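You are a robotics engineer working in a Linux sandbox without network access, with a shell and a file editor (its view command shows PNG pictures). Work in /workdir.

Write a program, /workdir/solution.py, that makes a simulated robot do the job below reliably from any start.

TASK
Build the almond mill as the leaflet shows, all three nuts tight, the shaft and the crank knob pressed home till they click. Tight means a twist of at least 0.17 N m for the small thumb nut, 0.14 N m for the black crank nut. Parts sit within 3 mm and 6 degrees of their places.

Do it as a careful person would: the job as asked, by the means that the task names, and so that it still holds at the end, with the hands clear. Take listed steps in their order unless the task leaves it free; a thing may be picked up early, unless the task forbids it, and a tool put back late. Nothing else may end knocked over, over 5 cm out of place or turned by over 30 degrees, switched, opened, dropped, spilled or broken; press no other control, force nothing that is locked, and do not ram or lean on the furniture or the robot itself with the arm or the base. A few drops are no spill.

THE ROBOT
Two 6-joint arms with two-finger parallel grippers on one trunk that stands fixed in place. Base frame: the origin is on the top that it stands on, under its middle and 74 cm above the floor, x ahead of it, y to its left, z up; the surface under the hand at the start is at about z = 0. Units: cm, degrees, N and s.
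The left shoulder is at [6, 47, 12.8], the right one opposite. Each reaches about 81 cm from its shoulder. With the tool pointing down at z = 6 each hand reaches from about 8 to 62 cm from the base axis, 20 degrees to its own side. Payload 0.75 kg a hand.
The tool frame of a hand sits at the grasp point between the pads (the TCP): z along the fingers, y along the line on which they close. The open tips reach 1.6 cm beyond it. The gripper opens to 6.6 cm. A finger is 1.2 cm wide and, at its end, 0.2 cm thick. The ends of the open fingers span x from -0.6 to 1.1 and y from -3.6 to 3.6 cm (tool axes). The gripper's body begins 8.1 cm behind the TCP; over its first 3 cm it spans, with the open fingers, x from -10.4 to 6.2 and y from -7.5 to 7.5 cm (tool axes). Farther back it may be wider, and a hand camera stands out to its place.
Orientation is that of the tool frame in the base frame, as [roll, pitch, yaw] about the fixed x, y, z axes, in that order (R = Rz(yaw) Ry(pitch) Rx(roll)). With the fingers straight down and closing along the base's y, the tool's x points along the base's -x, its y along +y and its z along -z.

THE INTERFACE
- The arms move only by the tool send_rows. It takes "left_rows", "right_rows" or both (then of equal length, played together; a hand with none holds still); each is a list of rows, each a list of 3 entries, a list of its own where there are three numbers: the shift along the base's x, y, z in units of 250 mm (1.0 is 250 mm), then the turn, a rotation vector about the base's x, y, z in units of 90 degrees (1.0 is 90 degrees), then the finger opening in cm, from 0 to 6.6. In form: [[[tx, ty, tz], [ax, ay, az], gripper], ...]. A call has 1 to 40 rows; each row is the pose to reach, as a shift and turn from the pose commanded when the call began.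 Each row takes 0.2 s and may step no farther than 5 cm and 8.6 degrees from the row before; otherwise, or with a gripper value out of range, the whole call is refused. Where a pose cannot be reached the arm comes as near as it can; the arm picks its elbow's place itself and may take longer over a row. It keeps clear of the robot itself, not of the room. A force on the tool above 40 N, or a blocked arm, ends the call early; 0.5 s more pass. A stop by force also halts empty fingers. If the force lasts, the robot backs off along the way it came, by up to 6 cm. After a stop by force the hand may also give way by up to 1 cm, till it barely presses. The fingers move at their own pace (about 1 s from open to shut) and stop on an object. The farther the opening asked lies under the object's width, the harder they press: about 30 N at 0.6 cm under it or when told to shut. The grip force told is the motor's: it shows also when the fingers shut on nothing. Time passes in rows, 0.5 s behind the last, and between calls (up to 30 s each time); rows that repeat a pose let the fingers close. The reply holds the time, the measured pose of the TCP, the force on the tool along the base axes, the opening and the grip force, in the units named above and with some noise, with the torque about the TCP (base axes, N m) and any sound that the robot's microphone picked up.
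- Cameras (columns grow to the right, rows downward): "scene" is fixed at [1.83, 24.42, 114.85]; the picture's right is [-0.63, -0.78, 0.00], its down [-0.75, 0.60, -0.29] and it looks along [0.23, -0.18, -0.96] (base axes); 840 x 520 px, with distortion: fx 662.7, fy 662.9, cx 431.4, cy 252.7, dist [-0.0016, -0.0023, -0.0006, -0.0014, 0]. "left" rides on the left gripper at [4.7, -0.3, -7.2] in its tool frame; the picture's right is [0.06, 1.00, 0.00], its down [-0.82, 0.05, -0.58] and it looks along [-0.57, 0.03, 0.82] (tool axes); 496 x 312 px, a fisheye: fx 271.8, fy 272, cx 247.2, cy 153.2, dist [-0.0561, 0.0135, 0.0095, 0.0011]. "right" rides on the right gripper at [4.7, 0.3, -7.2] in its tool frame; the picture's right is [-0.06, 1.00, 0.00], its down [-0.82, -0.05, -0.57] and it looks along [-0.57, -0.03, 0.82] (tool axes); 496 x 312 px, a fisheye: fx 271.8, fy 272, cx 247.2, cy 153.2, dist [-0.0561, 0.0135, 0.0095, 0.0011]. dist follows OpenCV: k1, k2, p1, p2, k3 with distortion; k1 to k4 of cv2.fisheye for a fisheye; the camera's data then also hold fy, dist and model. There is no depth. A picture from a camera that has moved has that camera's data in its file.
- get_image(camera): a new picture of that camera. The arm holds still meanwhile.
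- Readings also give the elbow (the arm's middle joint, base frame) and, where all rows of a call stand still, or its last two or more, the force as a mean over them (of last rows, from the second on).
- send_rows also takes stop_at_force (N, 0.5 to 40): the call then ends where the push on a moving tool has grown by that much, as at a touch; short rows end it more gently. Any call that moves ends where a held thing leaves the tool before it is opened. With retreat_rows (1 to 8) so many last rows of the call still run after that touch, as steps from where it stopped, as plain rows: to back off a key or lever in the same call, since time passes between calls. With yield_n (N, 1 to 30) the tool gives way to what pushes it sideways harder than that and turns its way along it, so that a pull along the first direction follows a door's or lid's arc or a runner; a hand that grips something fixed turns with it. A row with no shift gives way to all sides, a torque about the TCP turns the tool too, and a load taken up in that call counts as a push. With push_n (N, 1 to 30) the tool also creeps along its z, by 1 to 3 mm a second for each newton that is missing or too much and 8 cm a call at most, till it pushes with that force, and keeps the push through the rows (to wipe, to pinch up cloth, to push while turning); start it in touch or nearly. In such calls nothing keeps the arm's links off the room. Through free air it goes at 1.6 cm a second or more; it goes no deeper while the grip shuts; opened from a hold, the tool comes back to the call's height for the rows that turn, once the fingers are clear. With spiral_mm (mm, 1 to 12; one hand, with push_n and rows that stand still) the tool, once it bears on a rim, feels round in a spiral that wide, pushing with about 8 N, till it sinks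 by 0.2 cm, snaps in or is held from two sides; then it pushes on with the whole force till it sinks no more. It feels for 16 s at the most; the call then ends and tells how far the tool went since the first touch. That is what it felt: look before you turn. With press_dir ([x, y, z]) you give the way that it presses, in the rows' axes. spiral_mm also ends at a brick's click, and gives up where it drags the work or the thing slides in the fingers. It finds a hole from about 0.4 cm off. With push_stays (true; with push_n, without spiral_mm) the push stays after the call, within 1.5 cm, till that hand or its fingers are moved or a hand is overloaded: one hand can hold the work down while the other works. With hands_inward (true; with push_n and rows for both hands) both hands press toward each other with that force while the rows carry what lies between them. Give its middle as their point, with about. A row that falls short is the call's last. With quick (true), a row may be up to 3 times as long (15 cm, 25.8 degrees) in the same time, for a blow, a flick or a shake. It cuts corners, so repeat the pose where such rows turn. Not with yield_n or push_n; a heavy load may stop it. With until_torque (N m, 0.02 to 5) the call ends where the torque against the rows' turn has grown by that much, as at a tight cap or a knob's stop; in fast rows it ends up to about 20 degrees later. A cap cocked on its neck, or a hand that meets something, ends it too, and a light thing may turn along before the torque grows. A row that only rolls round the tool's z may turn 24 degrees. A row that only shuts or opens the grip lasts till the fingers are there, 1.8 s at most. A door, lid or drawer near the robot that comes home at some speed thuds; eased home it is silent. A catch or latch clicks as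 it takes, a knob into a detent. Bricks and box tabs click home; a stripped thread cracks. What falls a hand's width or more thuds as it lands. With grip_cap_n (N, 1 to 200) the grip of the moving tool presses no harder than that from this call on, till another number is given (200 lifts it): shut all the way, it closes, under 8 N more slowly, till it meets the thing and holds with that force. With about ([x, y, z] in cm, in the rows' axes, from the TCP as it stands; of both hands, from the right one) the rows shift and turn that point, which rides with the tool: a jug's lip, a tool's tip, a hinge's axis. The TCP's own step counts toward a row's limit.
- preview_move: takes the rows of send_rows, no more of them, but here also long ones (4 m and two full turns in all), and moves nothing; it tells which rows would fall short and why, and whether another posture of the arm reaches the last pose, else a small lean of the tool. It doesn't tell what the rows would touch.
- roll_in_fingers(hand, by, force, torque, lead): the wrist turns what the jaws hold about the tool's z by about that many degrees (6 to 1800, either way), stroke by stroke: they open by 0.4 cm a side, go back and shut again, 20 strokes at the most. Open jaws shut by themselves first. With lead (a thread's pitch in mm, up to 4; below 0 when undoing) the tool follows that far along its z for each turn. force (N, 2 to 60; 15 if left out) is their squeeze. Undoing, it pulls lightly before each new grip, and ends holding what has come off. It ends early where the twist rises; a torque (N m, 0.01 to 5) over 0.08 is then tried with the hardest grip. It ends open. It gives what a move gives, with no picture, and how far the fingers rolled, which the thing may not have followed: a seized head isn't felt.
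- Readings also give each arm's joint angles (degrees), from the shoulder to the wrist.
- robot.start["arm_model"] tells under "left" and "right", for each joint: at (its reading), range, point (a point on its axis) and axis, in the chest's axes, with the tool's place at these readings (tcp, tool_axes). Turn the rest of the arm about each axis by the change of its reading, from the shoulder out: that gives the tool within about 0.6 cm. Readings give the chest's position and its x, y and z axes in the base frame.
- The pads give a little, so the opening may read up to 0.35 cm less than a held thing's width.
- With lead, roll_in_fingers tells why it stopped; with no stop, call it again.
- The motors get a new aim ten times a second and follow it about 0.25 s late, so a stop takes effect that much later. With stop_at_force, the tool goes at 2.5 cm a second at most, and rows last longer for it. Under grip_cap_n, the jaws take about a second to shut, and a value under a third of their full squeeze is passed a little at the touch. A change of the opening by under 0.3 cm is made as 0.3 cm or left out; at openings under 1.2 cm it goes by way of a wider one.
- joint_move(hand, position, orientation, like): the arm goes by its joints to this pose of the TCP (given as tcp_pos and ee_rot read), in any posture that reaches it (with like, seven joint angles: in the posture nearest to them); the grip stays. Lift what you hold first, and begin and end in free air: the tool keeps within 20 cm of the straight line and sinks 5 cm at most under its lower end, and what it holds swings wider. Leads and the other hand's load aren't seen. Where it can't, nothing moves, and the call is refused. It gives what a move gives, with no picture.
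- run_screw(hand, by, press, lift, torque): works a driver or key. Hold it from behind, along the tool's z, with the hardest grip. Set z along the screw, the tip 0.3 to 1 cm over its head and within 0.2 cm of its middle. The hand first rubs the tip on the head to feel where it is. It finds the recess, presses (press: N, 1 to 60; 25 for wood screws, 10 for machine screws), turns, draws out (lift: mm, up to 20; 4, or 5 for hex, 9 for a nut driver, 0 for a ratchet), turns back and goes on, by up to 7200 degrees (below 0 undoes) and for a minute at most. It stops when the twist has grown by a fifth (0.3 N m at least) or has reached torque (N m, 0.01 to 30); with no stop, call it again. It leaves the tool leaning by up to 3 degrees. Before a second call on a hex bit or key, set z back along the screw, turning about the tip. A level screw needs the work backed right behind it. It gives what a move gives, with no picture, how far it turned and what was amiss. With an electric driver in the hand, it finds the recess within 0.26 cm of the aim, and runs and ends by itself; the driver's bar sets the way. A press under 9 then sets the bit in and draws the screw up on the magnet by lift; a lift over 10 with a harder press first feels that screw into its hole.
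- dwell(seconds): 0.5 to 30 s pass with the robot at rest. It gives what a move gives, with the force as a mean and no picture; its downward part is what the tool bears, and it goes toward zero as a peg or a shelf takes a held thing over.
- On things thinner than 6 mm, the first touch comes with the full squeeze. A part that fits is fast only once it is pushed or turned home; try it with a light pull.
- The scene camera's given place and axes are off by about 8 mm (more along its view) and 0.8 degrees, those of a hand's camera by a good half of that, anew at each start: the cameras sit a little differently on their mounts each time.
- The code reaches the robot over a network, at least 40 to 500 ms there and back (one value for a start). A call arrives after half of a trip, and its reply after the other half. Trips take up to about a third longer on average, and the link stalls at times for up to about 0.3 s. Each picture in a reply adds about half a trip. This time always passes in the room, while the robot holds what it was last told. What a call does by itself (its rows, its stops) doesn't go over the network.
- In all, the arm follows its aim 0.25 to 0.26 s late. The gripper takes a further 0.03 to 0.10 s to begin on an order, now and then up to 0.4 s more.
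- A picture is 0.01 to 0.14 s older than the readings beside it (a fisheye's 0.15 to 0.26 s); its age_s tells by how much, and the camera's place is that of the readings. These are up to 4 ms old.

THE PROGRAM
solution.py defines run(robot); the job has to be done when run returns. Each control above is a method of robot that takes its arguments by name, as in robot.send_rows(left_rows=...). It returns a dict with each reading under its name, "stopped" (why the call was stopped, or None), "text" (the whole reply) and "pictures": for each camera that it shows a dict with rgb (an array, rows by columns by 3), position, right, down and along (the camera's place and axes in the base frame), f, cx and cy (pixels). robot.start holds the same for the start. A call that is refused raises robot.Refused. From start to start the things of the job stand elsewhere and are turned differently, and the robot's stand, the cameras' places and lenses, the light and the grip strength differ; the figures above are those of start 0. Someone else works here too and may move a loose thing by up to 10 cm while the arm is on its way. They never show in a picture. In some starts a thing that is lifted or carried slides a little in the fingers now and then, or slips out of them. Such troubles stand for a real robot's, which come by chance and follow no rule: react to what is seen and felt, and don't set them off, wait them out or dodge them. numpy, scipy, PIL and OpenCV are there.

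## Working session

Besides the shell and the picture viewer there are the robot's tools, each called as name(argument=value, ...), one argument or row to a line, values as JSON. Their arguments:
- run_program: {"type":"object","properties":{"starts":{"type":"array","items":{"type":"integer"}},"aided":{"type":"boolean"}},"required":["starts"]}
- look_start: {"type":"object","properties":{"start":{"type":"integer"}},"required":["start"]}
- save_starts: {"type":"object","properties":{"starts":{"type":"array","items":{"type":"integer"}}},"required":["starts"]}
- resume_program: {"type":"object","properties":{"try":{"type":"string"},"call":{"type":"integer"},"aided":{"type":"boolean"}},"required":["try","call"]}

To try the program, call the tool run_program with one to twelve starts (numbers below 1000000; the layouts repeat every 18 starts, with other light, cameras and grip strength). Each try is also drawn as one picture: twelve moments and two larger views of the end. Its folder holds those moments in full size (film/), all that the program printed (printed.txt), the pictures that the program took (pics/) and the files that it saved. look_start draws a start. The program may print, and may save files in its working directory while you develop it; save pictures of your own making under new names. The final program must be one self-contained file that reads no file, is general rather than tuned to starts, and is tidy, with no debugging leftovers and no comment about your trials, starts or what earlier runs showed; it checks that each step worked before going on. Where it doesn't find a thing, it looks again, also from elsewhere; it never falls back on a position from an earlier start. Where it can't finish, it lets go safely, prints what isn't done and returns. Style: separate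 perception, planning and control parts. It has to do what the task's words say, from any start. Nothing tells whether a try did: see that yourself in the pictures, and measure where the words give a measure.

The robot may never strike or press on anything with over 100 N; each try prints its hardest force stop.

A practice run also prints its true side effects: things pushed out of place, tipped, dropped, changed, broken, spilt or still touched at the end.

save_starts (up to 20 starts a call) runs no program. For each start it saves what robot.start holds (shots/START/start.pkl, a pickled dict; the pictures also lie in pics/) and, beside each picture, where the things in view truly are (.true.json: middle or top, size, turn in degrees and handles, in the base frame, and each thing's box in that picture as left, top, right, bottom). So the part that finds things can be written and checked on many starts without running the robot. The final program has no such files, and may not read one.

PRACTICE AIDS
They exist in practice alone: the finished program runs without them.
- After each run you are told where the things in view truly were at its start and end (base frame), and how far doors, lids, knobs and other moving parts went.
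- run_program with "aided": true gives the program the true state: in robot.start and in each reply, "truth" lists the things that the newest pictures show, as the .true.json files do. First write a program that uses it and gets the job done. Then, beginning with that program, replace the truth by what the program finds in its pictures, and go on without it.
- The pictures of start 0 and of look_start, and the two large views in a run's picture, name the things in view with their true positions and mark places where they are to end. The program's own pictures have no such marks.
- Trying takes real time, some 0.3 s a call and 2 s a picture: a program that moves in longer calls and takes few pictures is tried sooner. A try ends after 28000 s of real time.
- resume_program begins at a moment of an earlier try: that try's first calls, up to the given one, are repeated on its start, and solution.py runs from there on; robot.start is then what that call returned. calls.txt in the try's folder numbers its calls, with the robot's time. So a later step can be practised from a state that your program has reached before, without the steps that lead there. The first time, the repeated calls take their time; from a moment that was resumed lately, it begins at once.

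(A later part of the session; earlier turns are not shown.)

```bash
cd /workdir/dev; cat src/22_calibrate.py src/24_table.py src/30_plan.py
```

```text
def finger_distances(views):
    """Each pixel's distance from the fingers' outline, at three times the pictures' size."""
    grey = np.percentile([view.rgb.mean(2) for view in views], 70, axis=0).astype(np.uint8)
    grey = cv2.resize(grey, None, fx=3, fy=3, interpolation=cv2.INTER_CUBIC)
    free = cv2.threshold(grey, 0, 1, cv2.THRESH_OTSU)[1]
    outside, inside = (cv2.distanceTransform(mask, cv2.DIST_L2, 0) for mask in (free, 1 - free))
    return cv2.GaussianBlur(outside - inside, (0, 0), 2) / 3


def finger_misfit(view, distances):
    points = np.vstack([np.linspace(*edge, 8)[1:-1] for edge in FINGER_EDGES])
    pixels = view.project(apply(view.tool, both_fingers(points, view.opening)))
    return map_coordinates(distances, 3 * pixels.T[::-1] + 1, order=1, mode="nearest", output=float)


def shared_features(views):
    """Features that pairs of views share: the views' numbers, and the ray in each camera."""
    sift = cv2.SIFT_create(contrastThreshold=0.015, enable_precise_upscale=True)
    features, numbers, rays = {}, [], []
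    for number, view in enumerate(views):
        mask = cv2.erode(view.clear.astype(np.uint8), np.ones((9, 9), np.uint8))
        spots, looks = sift.detectAndCompute(cv2.cvtColor(view.rgb, cv2.COLOR_RGB2GRAY), mask)
        fine = [index for index, spot in enumerate(spots) if spot.size < 9]
        if len(fine) > 15:
            features[number] = (view.local_rays([spots[index].pt for index in fine]),
                                unit(np.sqrt(looks[fine])))
    for pair in itertools.combinations(features, 2):
        (first, first_looks), (second, second_looks) = (features[number] for number in pair)
        unlike = 1 - first_looks @ second_looks.T
        match, least = unlike.argmin(1), np.partition(unlike, 1, axis=1)
        good = (least[:, 0] < 0.65 * least[:, 1]) & (unlike.argmin(0)[match] == range(len(match)))
        both = np.stack([first[good], second[match[good]]], 1)
        if len(both) >= 14:
            flat = (both[..., :2] / both[..., 2:]).swapaxes(0, 1).copy()
            agree = cv2.findEssentialMat(*flat, np.eye(3), cv2.RANSAC, 0.999, 0.004)[1]
            if agree is not None and agree.sum() >= max(14, len(both) / 3):
                rays.extend(both[agree.ravel() > 0])
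                numbers += [pair] * int(agree.sum())
    return np.array(numbers, int).reshape(-1, 2), np.array(rays).reshape(-1, 2, 3)


def feature_misfit(views, numbers, rays):
    """By how many pixels the two rays to each shared feature miss one another."""
    poses = np.array([view.pose for view in views])[numbers]
    first, second = np.einsum("nkij,nkj->kni", poses[..., :3, :3], rays)
    across = poses[:, 1, :3, 3] - poses[:, 0, :3, 3]
    planes = np.cross(across, first), np.cross(across, second)
    return views[0].focal[0] * (planes[0] * second).sum(1) / np.hypot(*map(norm, planes))


def robust_fit(misfit, values, spread, widths):
    """Values, expected within a spread of zero, that leave the least misfit but for outliers."""
    for width in widths:
        errors = misfit(values)
        slopes = np.array([(misfit(values + step) - errors) / 1e-3
                           for step in 1e-3 * np.eye(len(values))]).T
        step = np.zeros(len(values))
        for _ in range(4):
            weighted = slopes.T / (1 + ((errors + slopes @ step) / width) ** 2) ** 1.5
            step = -np.linalg.solve(weighted @ slopes + np.diag(spread ** -2.0),
                                    weighted @ errors + values / spread ** 2)
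        values = values + step
    misfit(values)
    return values


def edge_sightings(view, thing, others):
    """Points of a thing, with the pixel and the normal of the edge that a view shows at each."""
    fit = refine([view], *thing.body, (0.3, 0.3, 0.1, 0, 0, 0), others)
    edges = outline(view, thing.kind.shape, fit.pose, others, spacing=8.0)
    if fit.support < 0.55 or not len(edges.points):
        return None
    offsets, sure = view.edges_across(edges.pixels, edges.normals, 1.0)
    pixels = edges.pixels + edges.normals * np.take_along_axis(offsets, sure.argmax(1)[:, None], 1)
    good = sure.max(1) > 0.5
    return Outline(edges.points[good], pixels[good], edges.normals[good])


class Calibrator:
    """Fits the arms' calibrations to views: by the fingers, shared features and known things."""

    SPREAD = np.tile([1.2, 0.4, 0.4, 2.5, 1.5, 2.0] + [0.5] * 6, 2)

    def __init__(self, calibrations, views):
        self.calibrations, self.by_hand = calibrations, views
        self.views = [view for hand in HANDS for view in views[hand]]
        self.distances = {hand: finger_distances(views[hand]) for hand in HANDS}
        self.values = robust_fit(self._fingers, np.zeros(24), self.SPREAD, (30, 15, 8, 4, 2, 1))
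        self.features = shared_features(self.views)
        self.values = robust_fit(self._fingers_and_features, self.values, self.SPREAD,
                                 (30, 15, 8, 4, 2, 1, 0.7, 0.7))

    def _fingers(self, values):
        for hand, (joints, mount) in zip(HANDS, values.reshape(2, 2, 6)):
            self.calibrations[hand].joints, self.calibrations[hand].mount = joints, mount
            for view in self.by_hand[hand]:
                view.calibrate(self.calibrations[hand])
        return np.concatenate([finger_misfit(self.by_hand[hand][0], self.distances[hand])
                               for hand in HANDS])

    def _fingers_and_features(self, values):
        """The fingers count many times over, so that the features cannot outvote them."""
        return np.r_[np.tile(self._fingers(values) / 3, 40),
                     feature_misfit(self.views, *self.features)]

    def feature_points(self):
        """Where the shared features lie."""
        numbers, rays = self.features
        poses = np.array([view.pose for view in self.views])[numbers]
        first, second = np.einsum("nkij,nkj->kni", poses[..., :3, :3], rays)
        normal = np.cross(first, second)
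        sure = (norm(normal) > 0.15) & (np.abs(feature_misfit(self.views, numbers, rays)) < 1)
        reach = (np.cross(poses[:, 1, :3, 3] - poses[:, 0, :3, 3], second) * normal).sum(1)
        return poses[sure, 0, :3, 3] + first[sure] * (reach[sure] / norm(normal[sure]) ** 2)[:, None]

    def level(self, things):
        """Refits the calibrations, and the things' places, so that they stand on the table."""
        sightings = [(view, number, edges) for number, thing in enumerate(things)
                     for view in nearest_views(self.views, *thing.body, count=8)
                     if (edges := edge_sightings(view, thing, bodies_near(things, thing.pose, thing)))]
        poses = [thing.pose for thing in things]

        def misfit(values):
            errors = [self._fingers_and_features(values[:24])]
            for thing, pose, (x, y, yaw) in zip(things, poses, values[24:].reshape(-1, 3)):
                thing.pose = shift(x, y) @ pose @ turn_z(yaw * bool(thing.kind.period))
            for view, number, edges in sightings:
                pixels = view.project(apply(things[number].pose, edges.points))
                errors.append(((pixels - edges.pixels) * edges.normals).sum(1) / 1.5)
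            return np.concatenate(errors)

        extra = np.ones(3 * len(things))
        self.values = robust_fit(misfit, np.r_[self.values, 0 * extra], np.r_[self.SPREAD, extra],
                                 (3, 1.5, 0.7))[:24]

CELL = 0.25
STOREY = 0.5
TABLE = ((-4.0, 70.0), (-42.0, 62.0))


def bell(offsets):
    return np.exp(-0.5 * (offsets ** 2).sum(-1))


class TableMap:
    """What views agree on about a stretch of the table, as if seen from straight above."""

    def __init__(self, views, screens=(), bounds=TABLE):
        axes = [np.arange(*span, CELL) for span in bounds]
        self.points = np.stack(np.meshgrid(*axes, [0.0], indexing="ij"), -1)[:, :, 0]
        self.views, self._edges = views, {}
        self.masks = {view: (view.clear & ~view.covered_by(screens)).astype(np.uint8)
                      for view in views}

    def _from_above(self, view, level):
        """A view's tones on a level, and the cells that it shows there."""
        points = self.points + UP * level
        pixels = view.project(points).astype(np.float32)
        seen = cv2.remap(self.masks[view], pixels, None, cv2.INTER_NEAREST)
        seen = cv2.erode(seen, np.ones((3, 3), np.uint8)) * (unit(view.eye - points)[..., 2] > 0.5)
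        return cv2.remap(view.tones, pixels, None, cv2.INTER_LINEAR), seen > 0

    @cached_property
    def looks(self):
        """Each cell's middling tones, against those of the bare table."""
        layers = []
        for view in self.views:
            tones, seen = self._from_above(view, 0.8)
            layers.append(np.where(seen[..., None], tones - view.table_tones, np.nan))
        ranked = np.sort(layers, axis=0)
        count = np.isfinite(ranked).sum(0)
        middles = np.array([np.maximum(count - 1, 0), count]) // 2
        return np.nan_to_num(np.take_along_axis(ranked, middles, 0).mean(0))

    def edges(self, storey):
        """The edges on a level, as complex numbers with twice the angle of their normal."""
        if storey not in self._edges:
            total, weight = 0, 0.5
            for view in self.views:
                tones, seen = self._from_above(view, storey * STOREY)
                dx, dy = (cv2.Scharr(tones, cv2.CV_32F, *order) / 32 for order in ((0, 1), (1, 0)))
                doubled = ((dx + 1j * dy) ** 2).sum(2)
                total = total + seen * doubled / (np.abs(doubled) + 0.06 ** 2)
                weight = weight + seen
            self._edges[storey] = (total / weight).astype(np.complex64)
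        return self._edges[storey]

    def covered(self, things, margin):
        """Mask of the cells on or near the things."""
        mask = np.zeros(self.points.shape[:2], np.uint8)
        for thing in things:
            cells = (apply(thing.pose, thing.kind.shape.hull) - self.points[0, 0])[:, 1::-1] / CELL
            cv2.fillConvexPoly(mask, cv2.convexHull(np.rint(cells).astype(np.int32)), 1)
        return cv2.distanceTransform(1 - mask, cv2.DIST_L2, 3) * CELL <= margin

    def likeness(self, kind, known):
        """How much the ground round each cell is coloured like a kind, known things left out."""
        look = np.array(kind.look)
        leeway = np.array([0.5, 0.08, 0.1]) + np.abs(look) * (0, 0.4, 0.4)
        like = bell((self.looks - look) / leeway) * ~self.covered(known, 0.3)
        size = 1 + 2 * int(0.4 * (kind.shape.high - kind.shape.low)[:2].min() / CELL)
        return cv2.blur(like, (size, size)) * ~self.covered(known, 0.5)

    def matches(self, shape, cells, yaws):
        """How well a shape's upper edges fit with its middle on each cell, for each turn."""
        points, directions = shape.edges(1e3 * UP, 0.3 + shape.radius / 10)
        level = (np.abs(directions[:, 2]) < 0.1) & ~shape.hides(points + 0.01 * UP, 1e3 * UP)
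        points, normals = points[level] - shape.middle * (1, 1, 0), directions[level] @ (1j, 1, 0)
        weights = (np.abs(normals ** 2 - normals[:, None] ** 2) < 0.7).sum(1) ** -0.5
        storeys, order = np.unique(np.rint(points[:, 2] / STOREY), return_inverse=True)
        margin = int(shape.radius / CELL) + 2
        edges = np.array([np.pad(self.edges(storey), margin) for storey in storeys])
        strides = np.array(edges.strides) // edges.itemsize
        halves = points[:, 0] > 0, points[:, 0] <= 0
        starts = (cells + margin) @ strides[1:]
        for yaw in yaws:
            steps = np.c_[order, np.rint(apply(turn_z(yaw), points)[:, :2] / CELL).astype(int)]
            factors = normals ** 2 * np.exp(-2j * np.radians(yaw)) * weights
            yield np.minimum(*(sum(edges.take(starts + step) * complex(factor)
                                   for step, factor in zip(steps[half] @ strides, factors[half])).real
                               / weights[half].sum() for half in halves))

    def candidates(self, kind, count, known):
        """The likeliest poses of a kind beside the known things, each with its likeness."""
        shape, likeness = kind.shape, self.likeness(kind, known)
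        possible = likeness > (0.3 if shape.radius > 6 and shape.height > 2.3 else 0.01)
        spots, likeness = self.points[possible], likeness[possible]
        yaws = np.arange(0, kind.period or 1, 4.0)
        scores = np.array(list(self.matches(shape, np.argwhere(possible), yaws)))
        best, found = scores.max(0) * (1 + likeness), []
        while len(found) < count and best.max(initial=0) > 0.1:
            index = best.argmax()
            middle = upright(spots[index], yaws[scores[:, index].argmax()])
            found.append((likeness[index], middle @ shift(*-shape.middle[:2])))
            best[norm(spots - spots[index]) < max(2, shape.radius / 2)] = 0
        return found


def nearest_views(views, shape, pose, count=5):
    middle = apply(pose, shape.middle)
    shown = [view for view in views if view.shows(apply(pose, shape.hull), 0.2).mean() > 0.4]
    return sorted(shown, key=lambda view: norm(view.eye - middle))[:count]


def bodies_near(things, pose, but=None):
    return [thing.body for thing in things
            if thing is not but and flat_distance(thing.pose, pose) < 8 + thing.kind.shape.radius]


def best_quarter(views, kind, pose, others):
    """The best fit near a pose, among the quarter turns that cover about the same ground."""
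    shape = kind.shape
    length, width, _ = shape.high - shape.low
    poses = [pose @ shift(*shape.middle) @ turn_z(yaw) @ shift(*-shape.middle)
             for yaw in range(0, kind.period or 1, 90 if abs(length - width) < 0.5 else 180)]
    return max((locate(views, shape, pose, 0.6, 3 * bool(kind.period), others) for pose in poses),
               key=lambda fit: fit.support)


def recognise(table, wanted, known, least=0.5):
    """One thing for each wanted kind that the map's views show beside the known things."""
    sites, offers = [], []
    for kind in dict.fromkeys(wanted):
        count = wanted.count(kind) + (4 if kind.shape.height < 4 else 1)
        for likeness, pose in table.candidates(kind, count, known):
            views = nearest_views(table.views, kind.shape, pose)
            if views:
                fit = best_quarter(views, kind, pose, bodies_near(known, pose))
                site = next((number for number, other in enumerate(sites)
                             if flat_distance(other, fit.pose) < 1.8), len(sites))
                sites[site:site + 1] = [fit.pose]
                offers.append((kind, site, fit.support + 0.15 * likeness, fit))
    scores, poses = np.zeros((len(wanted), len(sites))), {}
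    for kind, site, score, fit in sorted(offers, key=lambda offer: offer[2]):
        scores[[other is kind for other in wanted], site] = score
        poses[kind, site] = fit.pose
    return [Thing(wanted[row], poses[wanted[row], site])
            for row, site in zip(*linear_sum_assignment(-np.maximum(scores, least))) if scores[row, site] > least]


def find_leaflet(points):
    """The leaning board on which most of the features lie, as a list of one thing or none."""
    points = points[points[:, 2] > 2]
    if len(points) < 60:
        return []
    a, b, c = np.random.default_rng(0).choice(points, (3, 200))
    normals = unit(np.cross(b - a, c - a))
    near = (np.abs(((points - a[:, None]) * normals[:, None]).sum(2)) < 0.4) & (norm(normals) > 0.5)[:, None]
    points = points[near[near.sum(1).argmax()]]
    normal = np.linalg.svd(points - points.mean(0), full_matrices=False)[2][2]
    across = unit(np.cross(UP, normal))
    pose = make_pose(points.mean(0), np.c_[across, np.cross(normal, across), normal])
    low, high = np.percentile(apply(inverse(pose), points), (0.3, 99.7), axis=0)
    board = block(low[0] - 2, high[0] + 2, -pose[2, 3] / pose[2, 1], high[1] + 2.5, -0.2, 0.2)
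    return [Thing(Kind("leaflet", SILVER, Shape(board)), pose)]


class Clutter:
    """How high things may stand that are neither bare table nor known, cm by cm."""

    CORNER, STEP = np.array([-10.0, -60.0]), 1.5

    def __init__(self, views, things):
        axes = np.arange(self.CORNER[0], 75), np.arange(self.CORNER[1], 66), np.arange(1, 14) * self.STEP
        points = np.stack(np.meshgrid(*axes, indexing="ij"), -1)
        shown = free = 0
        for view in views:
            pixels = view.project(points).astype(np.float32).reshape(len(points), -1, 2)
            masks = np.dstack([view.clear, self._accounted_for(view, things)]).astype(np.uint8)
            marks = cv2.remap(masks, pixels, None, cv2.INTER_NEAREST).reshape(*points.shape[:3], 2)
            steep = unit(view.eye - points)[..., 2] > 0.6
            shown, free = shown + marks[..., 0] * steep, free + marks[..., 1] * steep
        self.heights = np.cumprod((free <= 0.2 * shown) & (shown > 0), axis=2).sum(2) * self.STEP

    @staticmethod
    def _accounted_for(view, things):
        busy = cv2.GaussianBlur(view.edge_maps.max(0), (0, 0), 2)
        odd = ((bell((view.tones - view.table_tones) / (0.45, 0.08, 0.08)) < 0.5)
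               | (busy > np.median(busy[view.clear]) + 0.22))
        known = cv2.dilate(view.covered_by(things).astype(np.uint8), np.ones((11, 11), np.uint8))
        odd = (odd & (known == 0) | ~view.clear).astype(np.uint8)
        disc = cv2.getStructuringElement(cv2.MORPH_ELLIPSE, (31, 31))
        return cv2.morphologyEx(odd, cv2.MORPH_CLOSE, disc) == 0

    def __call__(self, points):
        """From 0 for a point clear of the clutter to 1 for a point well inside it."""
        heights = map_coordinates(self.heights, (points[:, :2] - self.CORNER).T, order=1)
        return np.clip((1.2 * heights - points[:, 2]) / 4, 0, 1)
# ======================================================================================
# PLANNING
# ======================================================================================

FARTHEST = 0.985
OVERHANG = 11.5
FITTER = "left"
TILTS = (0, 7, -7, 15, -15, 25, -25, 35, -35, 45, -45)


@dataclass
class Choice:
    """A grip with its tilt, the tool's pose for it, and how much speaks against it."""

    cost: float
    hand: str
    grip: Grip
    tilt: float
    tool: np.ndarray


NO_CHOICE = Choice(np.inf, None, None, 0, None)


class Planner:
    """Chooses grips, places and ways that the arms reach and that touch nothing."""

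    def __init__(self, kinematics, things):
        self.kinematics, self.things = kinematics, things
        self.clutter = lambda points: np.zeros(len(points))

    def posture_cost(self, hand, tool):
        arm = self.kinematics[hand]
        angles = arm.solve(tool)
        if angles is None:
            return np.inf
        room = np.minimum(angles - arm.limits[:, 0], arm.limits[:, 1] - angles)
        stretch = norm(arm.wrist(tool)) / (arm.upper + arm.fore)
        if (room.min() < 5 or stretch > FARTHEST or angles[4] < 15 or abs(angles[3]) > 100
                or arm.overhang(angles) > OVERHANG):
            return np.inf
        return (max(0, stretch - 0.95) * 30 + max(0, 35 - angles[4]) / 20
                + max(0, 20 - room.min()) / 15 + abs(angles[5]) / 400 + abs(angles[3]) / 200
                + max(0, arm.overhang(angles) - OVERHANG + 2) / 2)

    def contact_cost(self, points, margin, ignored=()):
        """Grows as the points come nearer than the margin to a thing."""
        gaps = []
        for thing in self.things:
            shape, pose = thing.body
            near = norm(points[:, :2] - pose[:2, 3]) < shape.radius + margin + 1
            if near.any() and thing not in ignored:
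                gaps.append(shape.clearance(apply(inverse(pose), points[near])).min())
        return float(np.sum(np.maximum(0, 1 - np.array(gaps) / margin) ** 2))

    def tool_cost(self, hand, tool, opening, rise, ignored=()):
        """What speaks against a tool pose and against the way straight up from it."""
        cost = max(self.posture_cost(hand, tool), self.posture_cost(hand, raised(tool, rise)))
        if not np.isfinite(cost):
            return cost
        body, fingers = apply(tool, HAND_POINTS), apply(tool, both_fingers(FINGER_POINTS, opening))
        mill = [thing for thing in self.things if thing.fitted]
        return (cost + 6 * self.contact_cost(body, 1.5, mill) + 2 * self.contact_cost(body, 0.1)
                + 3 * self.contact_cost(fingers, 0.8, [*ignored, *mill])
                + 6 * max(0, 1.5 - body[:, 2].min()) ** 2
                + 6 * self.clutter(np.vstack([body, fingers])).max())

    def best_turn(self, hand, kind, pose, held, opening, rise, ignored=(), liking=None):
        """The best tool pose, with its cost, among the turns that leave a part looking alike."""
        options = []
        for yaw in np.arange(0, 360, kind.period or 15):
            tool = pose @ turn_z(yaw) @ held
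            cost = self.tool_cost(hand, tool, opening, rise, ignored)
            options.append((cost + (liking(tool) if liking else 0), tool))
        return min(options, key=first)

    def transfer(self, hand, thing, goal, rise, tilt_cost=0.12):
        """The best grip with which one hand takes a thing from its place to a goal."""
        best = NO_CHOICE
        for tilt, grip in itertools.product(TILTS, thing.kind.grips):
            cost = abs(tilt) * tilt_cost
            if cost < best.cost:
                held = grip.tool(tilt)
                taking, tool = self.best_turn(hand, thing.kind, thing.pose, held, grip.opening,
                                              4.0, [thing])
                cost += taking
            if cost < best.cost:
                cost += self.best_turn(hand, thing.kind, goal, held, grip.width + 0.8, rise,
                                       [thing])[0]
            if cost < best.cost:
                best = Choice(cost, hand, grip, tilt, tool)
        return best

    def free_spots(self, thing, hand):
        """Places where a hand can set a thing down for the fitting hand, the best first."""
        spots = np.array([(x, y, 0.0) for x in range(14, 46, 2) for y in range(-8, 46, 2)])
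        shape, room = thing.kind.shape, np.full(len(spots), 5.0)
        radius = norm(shape.hull[:, :2] - shape.middle[:2]).max()
        for other in self.things:
            if other is not thing:
                clearance = other.kind.shape.clearance(apply(inverse(other.pose), spots + UP / 2))
                room = np.minimum(room, clearance - radius - min(other.kind.shape.height, 10) / 4)
        reaches = np.array([norm(spots[:, :2] - self.kinematics[name].shoulder[:2])
                            for name in (hand, FITTER)])
        costs = (norm(spots - thing.pose[:3, 3]) / 15 + (5 - room) ** 2 / 5
                 + np.maximum(0, np.abs(reaches - 43) - 11).sum(0))
        usable = (room > 0) & (self.clutter(spots) < 0.1)
        while usable.any():
            spot = spots[np.where(usable, costs, np.inf).argmin()]
            usable &= norm(spots - spot) > 4
            yield upright(spot, yaw_of(thing.pose)) @ shift(*-shape.middle[:2])

    def staging(self, thing):
        """A choice and a free place that bring a thing to where the fitting hand can take it."""
        best = (np.inf, NO_CHOICE, None)
        for rank, *spots in zip(range(4), *(self.free_spots(thing, hand) for hand in HANDS)):
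            for hand, spot in zip(HANDS, spots) if best[0] > rank else ():
                choice = self.transfer(hand, thing, spot, 3.0, tilt_cost=0.05)
                best = min(best, (choice.cost + 0.3 * rank, choice, spot), key=first)
        return best[1:]

    def delivery(self, thing, goal, rise):
        """How to take a thing toward its goal: a choice, and a place if it has to stop between."""
        direct = self.transfer(FITTER, thing, goal, rise)
        if direct.cost > 0.8 and thing.pose[2, 3] < 0.3:
            staged, spot = self.staging(thing)
            if np.isfinite(staged.cost):
                second = self.transfer(FITTER, Thing(thing.kind, spot), goal, rise)
                if staged.cost + second.cost + 0.5 < direct.cost:
                    return staged, spot
        return direct, None

    def vantage(self, hands, point, distance, liking=None):
        """A hand and a tool pose from which its camera has a point between the open fingers."""
        best = (np.inf, None, None)
        for tilt, hand, yaw in itertools.product((10, -10, 30, -25), hands, range(0, 360, 20)):
            tool = shift(*point) @ turn_z(yaw) @ turn_y(tilt) @ DOWN @ shift(0.4 * distance - 3, 0, -distance)
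            cost = abs(tilt - 10) / 40 + (liking(tool) if liking else 0)
            if cost < best[0]:
                best = min(best, (cost + self.tool_cost(hand, tool, WIDEST, 0), hand, tool),
                           key=first)
        return best[1:]

    def within_reach(self, hand, tool):
        """The pose, moved level to or from the shoulder as far as the arm needs it."""
        arm = self.kinematics[hand]
        wrist = arm.wrist(tool)
        allowed = np.sqrt(max((FARTHEST * (arm.upper + arm.fore)) ** 2 - wrist[2] ** 2, 1))
        tool = shift(*unit(wrist[:2]) * min(0, allowed - norm(wrist[:2]))) @ tool
        while (angles := arm.solve(tool))[1] < 0 and arm.overhang(angles) > OVERHANG:
            tool = shift(*unit(wrist[:2]) / 2) @ tool
        return tool

    def route(self, hand, start, end, opening, load=None, ignored=()):
        """Poses that lead up, across and down; load: points carried, in the tool's axes."""
        arm = self.kinematics[hand]
        points = np.vstack([HAND_POINTS[::3], both_fingers(FINGER_POINTS[::2], opening)]
                           + ([] if load is None else [load]))
        options = []
        lowest = min(start[2, 3], end[2, 3])
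        for level in np.arange(lowest, max(lowest + 4, 36), 2.5):
            ends = [[self.within_reach(hand, raised(pose, rise))
                     for rise in np.linspace(0, max(0, level - pose[2, 3]), 6)]
                    for pose in (start, end)]
            here, there = (arm.solve(column[-1]) for column in ends)
            count = int(np.abs((there - here) * (1, 1, 1, 0.5, 0.5, 0.3)).max() / 2.5) + 3
            across = [self.within_reach(hand, arm.forward(angles))
                      for angles in np.linspace(here, there, count)]
            swept = np.vstack([apply(pose, points) for pose in across])
            cost = (self.contact_cost(swept, 3.0, ignored) + self.clutter(swept).max()
                    + max(0, 3 - swept[:, 2].min()))
            options.append((cost + 0.004 * level, ends[0] + across + ends[1][::-1]))
            if cost < 0.01:
                break
        return min(options, key=first)[1]
```

```bash
cd /workdir/dev; cat src/40_control.py src/45_skills.py
```

```text
# ======================================================================================
# CONTROL
# ======================================================================================

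# Half the angle through which each joint's aim moves before its friction gives way.
JOINT_PLAY = np.array([0.28, 0.45, 0.3, 0.1, 0.03, 0.2])
# Degrees by which shoulder and elbow give way for each cm that the wrist lies out from them.
JOINT_SAG = 0.0215
# N m for each radian that a joint is kept from its aim.
JOINT_STIFFNESS = np.array([43, 265, 227, 78, 37, 10.4])


class Setback(Exception):
    """A step that did not work out."""


class GiveUp(Exception):
    """A reason why the job cannot be finished."""


class Link:
    """The robot, with its newest readings."""

    def __init__(self, robot):
        self.robot, self.readings = robot, dict(robot.start)
        self.replies = []

    def call(self, control, **arguments):
        try:
            reply = getattr(self.robot, control)(**arguments)
        except self.robot.Refused as refusal:
            raise Setback(f"the robot refused {control}: {refusal}") from refusal
        self.readings.update(reply)
        self.replies.append(reply["text"])
        return reply

    def clicked_since(self, count):
        return any(line.startswith("heard") and ("snap" in line or "click" in line)
                   for text in self.replies[count:] for line in text.splitlines())


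def _lead_after(lead, step):
    """By how much the joints' aims have to lead them for a step."""
    return lead + np.clip(np.abs(step) / 0.12, 0, 1) * (np.sign(step) * JOINT_PLAY - lead)


def _offset(tool, held, goal):
    local = inverse(goal) @ tool @ held
    return np.r_[local[:3, 3], yaw_of(local)]


class Arm:
    """Moves one hand to true poses, allowing for its calibration, its sag and its friction."""

    def __init__(self, link, hand):
        self.link, self.hand = link, hand
        start = link.readings
        self.kinematics = Kinematics(start["arm_model"][hand], np.array(start["chest position"]))
        self.calibration = Calibration(self.kinematics)
        self.ordered_opening = WIDEST
        self.lead, self.bias = np.zeros(6), np.zeros(6)
        self.order, self.anchored = self._order_for(self.angles), False

    def _reading(self, name):
        return np.array(self.link.readings[f"{self.hand}_{name}"], float)

    @property
    def opening(self):
        return float(self._reading("gripper_width"))

    @property
    def force(self):
        return self._reading("wrist_force")

    @property
    def torque(self):
        return float(self._reading("ft_torque")[2])

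    @property
    def read_angles(self):
        return self.kinematics.angles(self._reading("joint angles"))

    @property
    def read_tool(self):
        return make_pose(self._reading("tcp_pos"),
                         self.kinematics.forward(self.read_angles)[:3, :3])

    @property
    def tool(self):
        return self.calibration.correction(self.read_angles) @ self.read_tool

    @property
    def angles(self):
        return self.angles_for(self.tool)

    def angles_for(self, pose):
        angles = self.kinematics.solve(pose)
        if angles is None:
            raise Setback(f"a pose lies beyond the {self.hand} arm's reach")
        return angles

    def look(self):
        picture = self.link.call("get_image", camera=self.hand)["pictures"][self.hand]
        return View(picture, self.calibration, self.read_angles, self.read_tool, self.opening)

    def _order_for(self, aim):
        """The angles to command so that joints without friction would rest at the aim."""
        arm = self.kinematics
        fore = arm.fore * np.sin(np.radians(aim[1] + aim[2]))
        upper = arm.upper * np.sin(np.radians(aim[1] + arm.crook))
        sag = JOINT_SAG * np.array([0, upper + fore, fore, 0, 0, 0])
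        return aim + self.bias - sag - self.calibration.joints

    @property
    def aim(self):
        angles = self.angles
        return angles + self.order - self._order_for(angles)

    def anchor(self):
        """Commands the present pose outright, so that rows start from a known one."""
        pose = self.kinematics.forward(self.order)
        self.link.call("joint_move", hand=self.hand, position=pose[:3, 3].tolist(),
                       orientation=Rotation.from_matrix(pose[:3, :3]).as_euler("xyz", True).tolist(),
                       like=self._reading("joint angles").tolist())
        self.anchored = True

    def _send(self, orders, **options):
        """Sends a row for each set of joint orders."""
        forward = self.kinematics.forward
        for start in range(0, len(orders), 40):
            origin, batch = forward(self.order), orders[start:start + 40]
            rows = [[((pose[:3, 3] - origin[:3, 3]) / 25).tolist(),
                     (rotation_between(origin, pose) / 90).tolist(), self.ordered_opening]
                    for pose in map(forward, batch)]
            reply = self.link.call("send_rows", **{f"{self.hand}_rows": rows}, **options)
            self.order = batch[-1]
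            if reply["stopped"]:
                self.lead = np.zeros(6)
                self.order, self.anchored = self._order_for(self.angles), False
                raise Setback(f"the {self.hand} arm was stopped: {reply['stopped']}")

    def play(self, aims, touching=False, **options):
        """Moves the joints' aims. In free air, what they fall short by is made up for next time."""
        before, steps = self.angles, np.diff([self.aim, *aims], axis=0)
        self._send([self._order_for(aim) for aim in aims], **options)
        for step in steps:
            self.lead = np.clip(self.lead + step, -JOINT_PLAY, JOINT_PLAY)
        lag = aims[-1] - self.angles
        stuck = np.abs(self.angles - before) < 0.25
        self.lead[stuck] = np.clip(lag, -JOINT_PLAY, JOINT_PLAY)[stuck]
        if not touching:
            self.bias = np.clip(self.bias + lag - self.lead, -3, 3)

    def stay(self, rows=1, **options):
        self.play([self.aim] * rows, **options)

    def past_friction(self, path):
        """Aims with which the joints follow a path of angles even where they turn back."""
        aims, lead = [], self.lead
        for angles, step in zip(path, np.diff([self.angles, *path], axis=0)):
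            lead = _lead_after(lead, step)
            aims.append(angles + lead)
        return aims

    def follow(self, way, pace=3.8, swing=7.5, rest=0, **options):
        """Moves along poses by at most pace cm and swing degrees a row, easing in and out."""
        way = [self.tool, *way]
        rows = [max(norm(b[:3, 3] - a[:3, 3]) / pace, norm(rotation_between(a, b)) / swing, 1e-6)
                for a, b in zip(way, way[1:])]
        marks = np.r_[0, np.cumsum(rows)]
        steps = np.ones(int(np.ceil(marks[-1])))
        if marks[-1] * pace > 3:
            steps = np.r_[0.4, steps, 0.5, 0.2]
        spots = np.interp(np.cumsum(steps) / steps.sum() * marks[-1], marks, np.arange(len(way)))
        legs = np.minimum(spots.astype(int), len(way) - 2)
        path = [self.angles_for(blend(way[leg], way[leg + 1], spot - leg))
                for leg, spot in zip(legs, spots)]
        aims = self.past_friction(path)
        self.play(aims + aims[-1:] * rest, **options)

    def move(self, target, pace=1.5, rest=1, **options):
        self.follow([target], pace, 5, rest, **options)

    def offset(self, held, goal):
        """Where a held thing is in its goal's axes: x, y, height and turn."""
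        return _offset(self.tool, held, goal)

    def inch(self, held, goal, sink, gain=0.0):
        """Sinks along the goal's axis, while the wrist steers the held thing toward that axis.

        The waist is left at rest, since its friction spoils small moves.
        """
        forward, angles = self.kinematics.forward, self.angles
        lower = self.angles_for(shift(*-sink * goal[:3, 2]) @ self.tool)
        lower[0] = angles[0]
        miss, *nudged = (_offset(forward(lower + nudge), held, goal)[[0, 1, 3]]
                         for nudge in np.vstack([np.zeros(6), 0.01 * np.eye(6)[3:]]))
        step = lower - angles
        step[3:] -= gain * np.linalg.solve((np.array(nudged) - miss).T / 0.01, miss)
        lead = _lead_after(self.lead, step) * (0, 1, 1, 1, 1, 1)
        orders = [self.order + lead - self.lead + share * step for share in (0.5, 1, 1)]
        self.lead = lead
        self._send(orders)

    def strain(self, angles, force):
        """Aims for the joints with which the pads push down by a force at these angles."""
        forward = self.kinematics.forward
        sinking = [apply(forward(angles), PAD)[2] - apply(forward(angles + nudge), PAD)[2]
                   for nudge in 0.01 * np.eye(6)]
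        torques = force * np.array(sinking) / 100 / np.radians(0.01)
        return (angles + np.degrees(torques / JOINT_STIFFNESS)
                + np.clip(torques / 0.3, -1, 1) * JOINT_PLAY)

    def roll(self, twist_angle, pace=22.0, **options):
        """Turns the last joint alone to an angle."""
        aim = self.aim
        count = int(np.ceil(abs(twist_angle - aim[5]) / pace + 1e-6))
        self.play([np.r_[aim[:5], angle] for angle in
                          np.linspace(aim[5], twist_angle, count + 1)[1:]], touching=True, **options)

    def set_opening(self, opening, **options):
        self.ordered_opening = float(np.clip(opening, 0, WIDEST))
        self.stay(2, touching=True, **options)



def station(x, y, z, yaw=0, tilt=0, lean=0):
    return shift(x, y, z) @ turn_z(yaw) @ turn_y(tilt) @ turn_x(lean) @ DOWN


REST = {"left": station(34, 42, 26), "right": station(30, -36, 26, 20)}


@dataclass
class Hold:
    """A thing in an arm's fingers, with its pose in the tool's axes."""

    arm: Arm
    thing: Thing
    grip: Grip
    pose: np.ndarray


class Hands:
    """Both arms, of which only one at a time is away from its rest."""

    def __init__(self, link, things):
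        self.arms = {hand: Arm(link, hand) for hand in HANDS}
        self.planner = Planner({hand: arm.kinematics for hand, arm in self.arms.items()}, things)
        self.away = set(HANDS)

    def rest(self, hand):
        if hand in self.away:
            arm = self.arms[hand]
            arm.follow(self.planner.route(hand, arm.tool, REST[hand], arm.opening))
            self.away.remove(hand)

    def travel(self, hand, end, hold=None):
        """Takes a hand to a pose through free air: empty and open, or with what it holds."""
        for other in set(HANDS) - {hand}:
            self.rest(other)
        self.away.add(hand)
        arm, end = self.arms[hand], self.planner.within_reach(hand, end)
        if hold is None:
            arm.ordered_opening = WIDEST
            arm.follow(self.planner.route(hand, arm.tool, end, WIDEST), rest=2)
            if not arm.anchored:
                arm.anchor()
        else:
            load = apply(hold.pose, hold.thing.kind.shape.hull)
            arm.follow(self.planner.route(hand, arm.tool, end, arm.opening, load, [hold.thing]),
                       pace=3.0, rest=2)
        return arm


def come_over(arm, held, goal, height, within):
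    """Brings a held thing down to a height above its goal, and over it to within some cm."""
    offset = arm.offset(held, goal)
    if offset[2] > height + 1.5 or norm(offset[:2]) > 0.5:
        arm.move(goal @ shift(z=height + 0.8) @ inverse(held))
    for _ in range(7):
        offset = arm.offset(held, goal)
        log('  over', offset - (0, 0, height, 0))  #D
        if offset[2] < height + 0.1 and norm(offset[:2]) < within:
            break
        arm.inch(held, goal, max(0, 0.8 * (offset[2] - height)), gain=0.9)


def lower(arm, held, goal, entry, firmness=0.25):
    """Lowers a held thing until the arm lags by firmness cm; tells how high the thing is then."""
    height, lag = arm.offset(held, goal)[2], 0.0
    while lag < firmness and height > -0.7:
        careful = height > entry - 0.4 or lag > 0.12
        sink = 0.16 if careful else np.clip(height - 0.3, 0.16, 0.7)
        arm.inch(held, goal, sink, gain=0.7 * (height > entry + 0.05 and lag < 0.05))
        sunk = height - arm.offset(held, goal)[2]
        height, lag = height - sunk, max(0, lag + 0.85 * sink - sunk)
        log('  lower', arm.offset(held, goal), 'lag %.2f' % lag, arm.force)  #D
    return height


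def jiggle(arm, depth):
    """Lets the wrist wobble a little while the tool sinks, to free a part that binds."""
    angles = arm.angles
    aim, = arm.past_friction([arm.angles_for(raised(arm.tool, -depth))])
    rows = np.arange(1, 25)[:, None]
    wobble = (0, 0, 0, 1.0, 0.6, 1.2) * np.sin(2 * np.pi * rows / (1, 1, 1, 12, 4.8, 8))
    arm.play([*(aim + wobble), aim], touching=True)


def press(arm, most):
    """Pushes down ever harder, up to most N; tells whether something was heard to click."""
    angles, height, heard = arm.angles, arm.tool[2, 3], len(arm.link.replies)
    for force in np.arange(4, most + 1, 2.5):
        arm.play([arm.strain(angles, force)] * 3, touching=True)
        log('  press', force, arm.tool[:3, 3], arm.force)  #D
        if arm.link.clicked_since(heard) or arm.tool[2, 3] < height - 1:
            break
    arm.play([arm.angles] * 2, touching=True)
    return arm.link.clicked_since(heard)


def screw(arm, width, torque):
    """Runs the nut between the open fingers down its thread; tells whether it became tight."""
    low, high = arm.kinematics.limits[5] + (22, -22)
    for stroke in range(12):
        arm.roll(low)
        arm.set_opening(0, grip_cap_n=12)
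        free = []
        while arm.aim[5] < high - 30:
            arm.roll(arm.aim[5] + (15 if stroke > 4 else 100))
            free.append(arm.torque)
            log('  screw', stroke, 'aim %.1f lag %.2f Tz %.2f z %.2f' % (arm.aim[5], arm.aim[5] - arm.angles[5], arm.torque, arm.tool[2, 3]), arm.opening)  #D
            if arm.torque > 0.25:
                break
        if arm.torque > 0.25:
            arm.set_opening(0, grip_cap_n=200)
            for _ in range(8):
                arm.roll(arm.aim[5] + 3)
                log('  tighten', 'aim %.1f lag %.2f Tz %.2f' % (arm.aim[5], arm.aim[5] - arm.angles[5], arm.torque), arm.opening)  #D
                if arm.torque > 0.12 + 1.6 * torque:
                    arm.roll(arm.angles[5])
                    return True
        arm.set_opening(width + 1.1)
    return False
```

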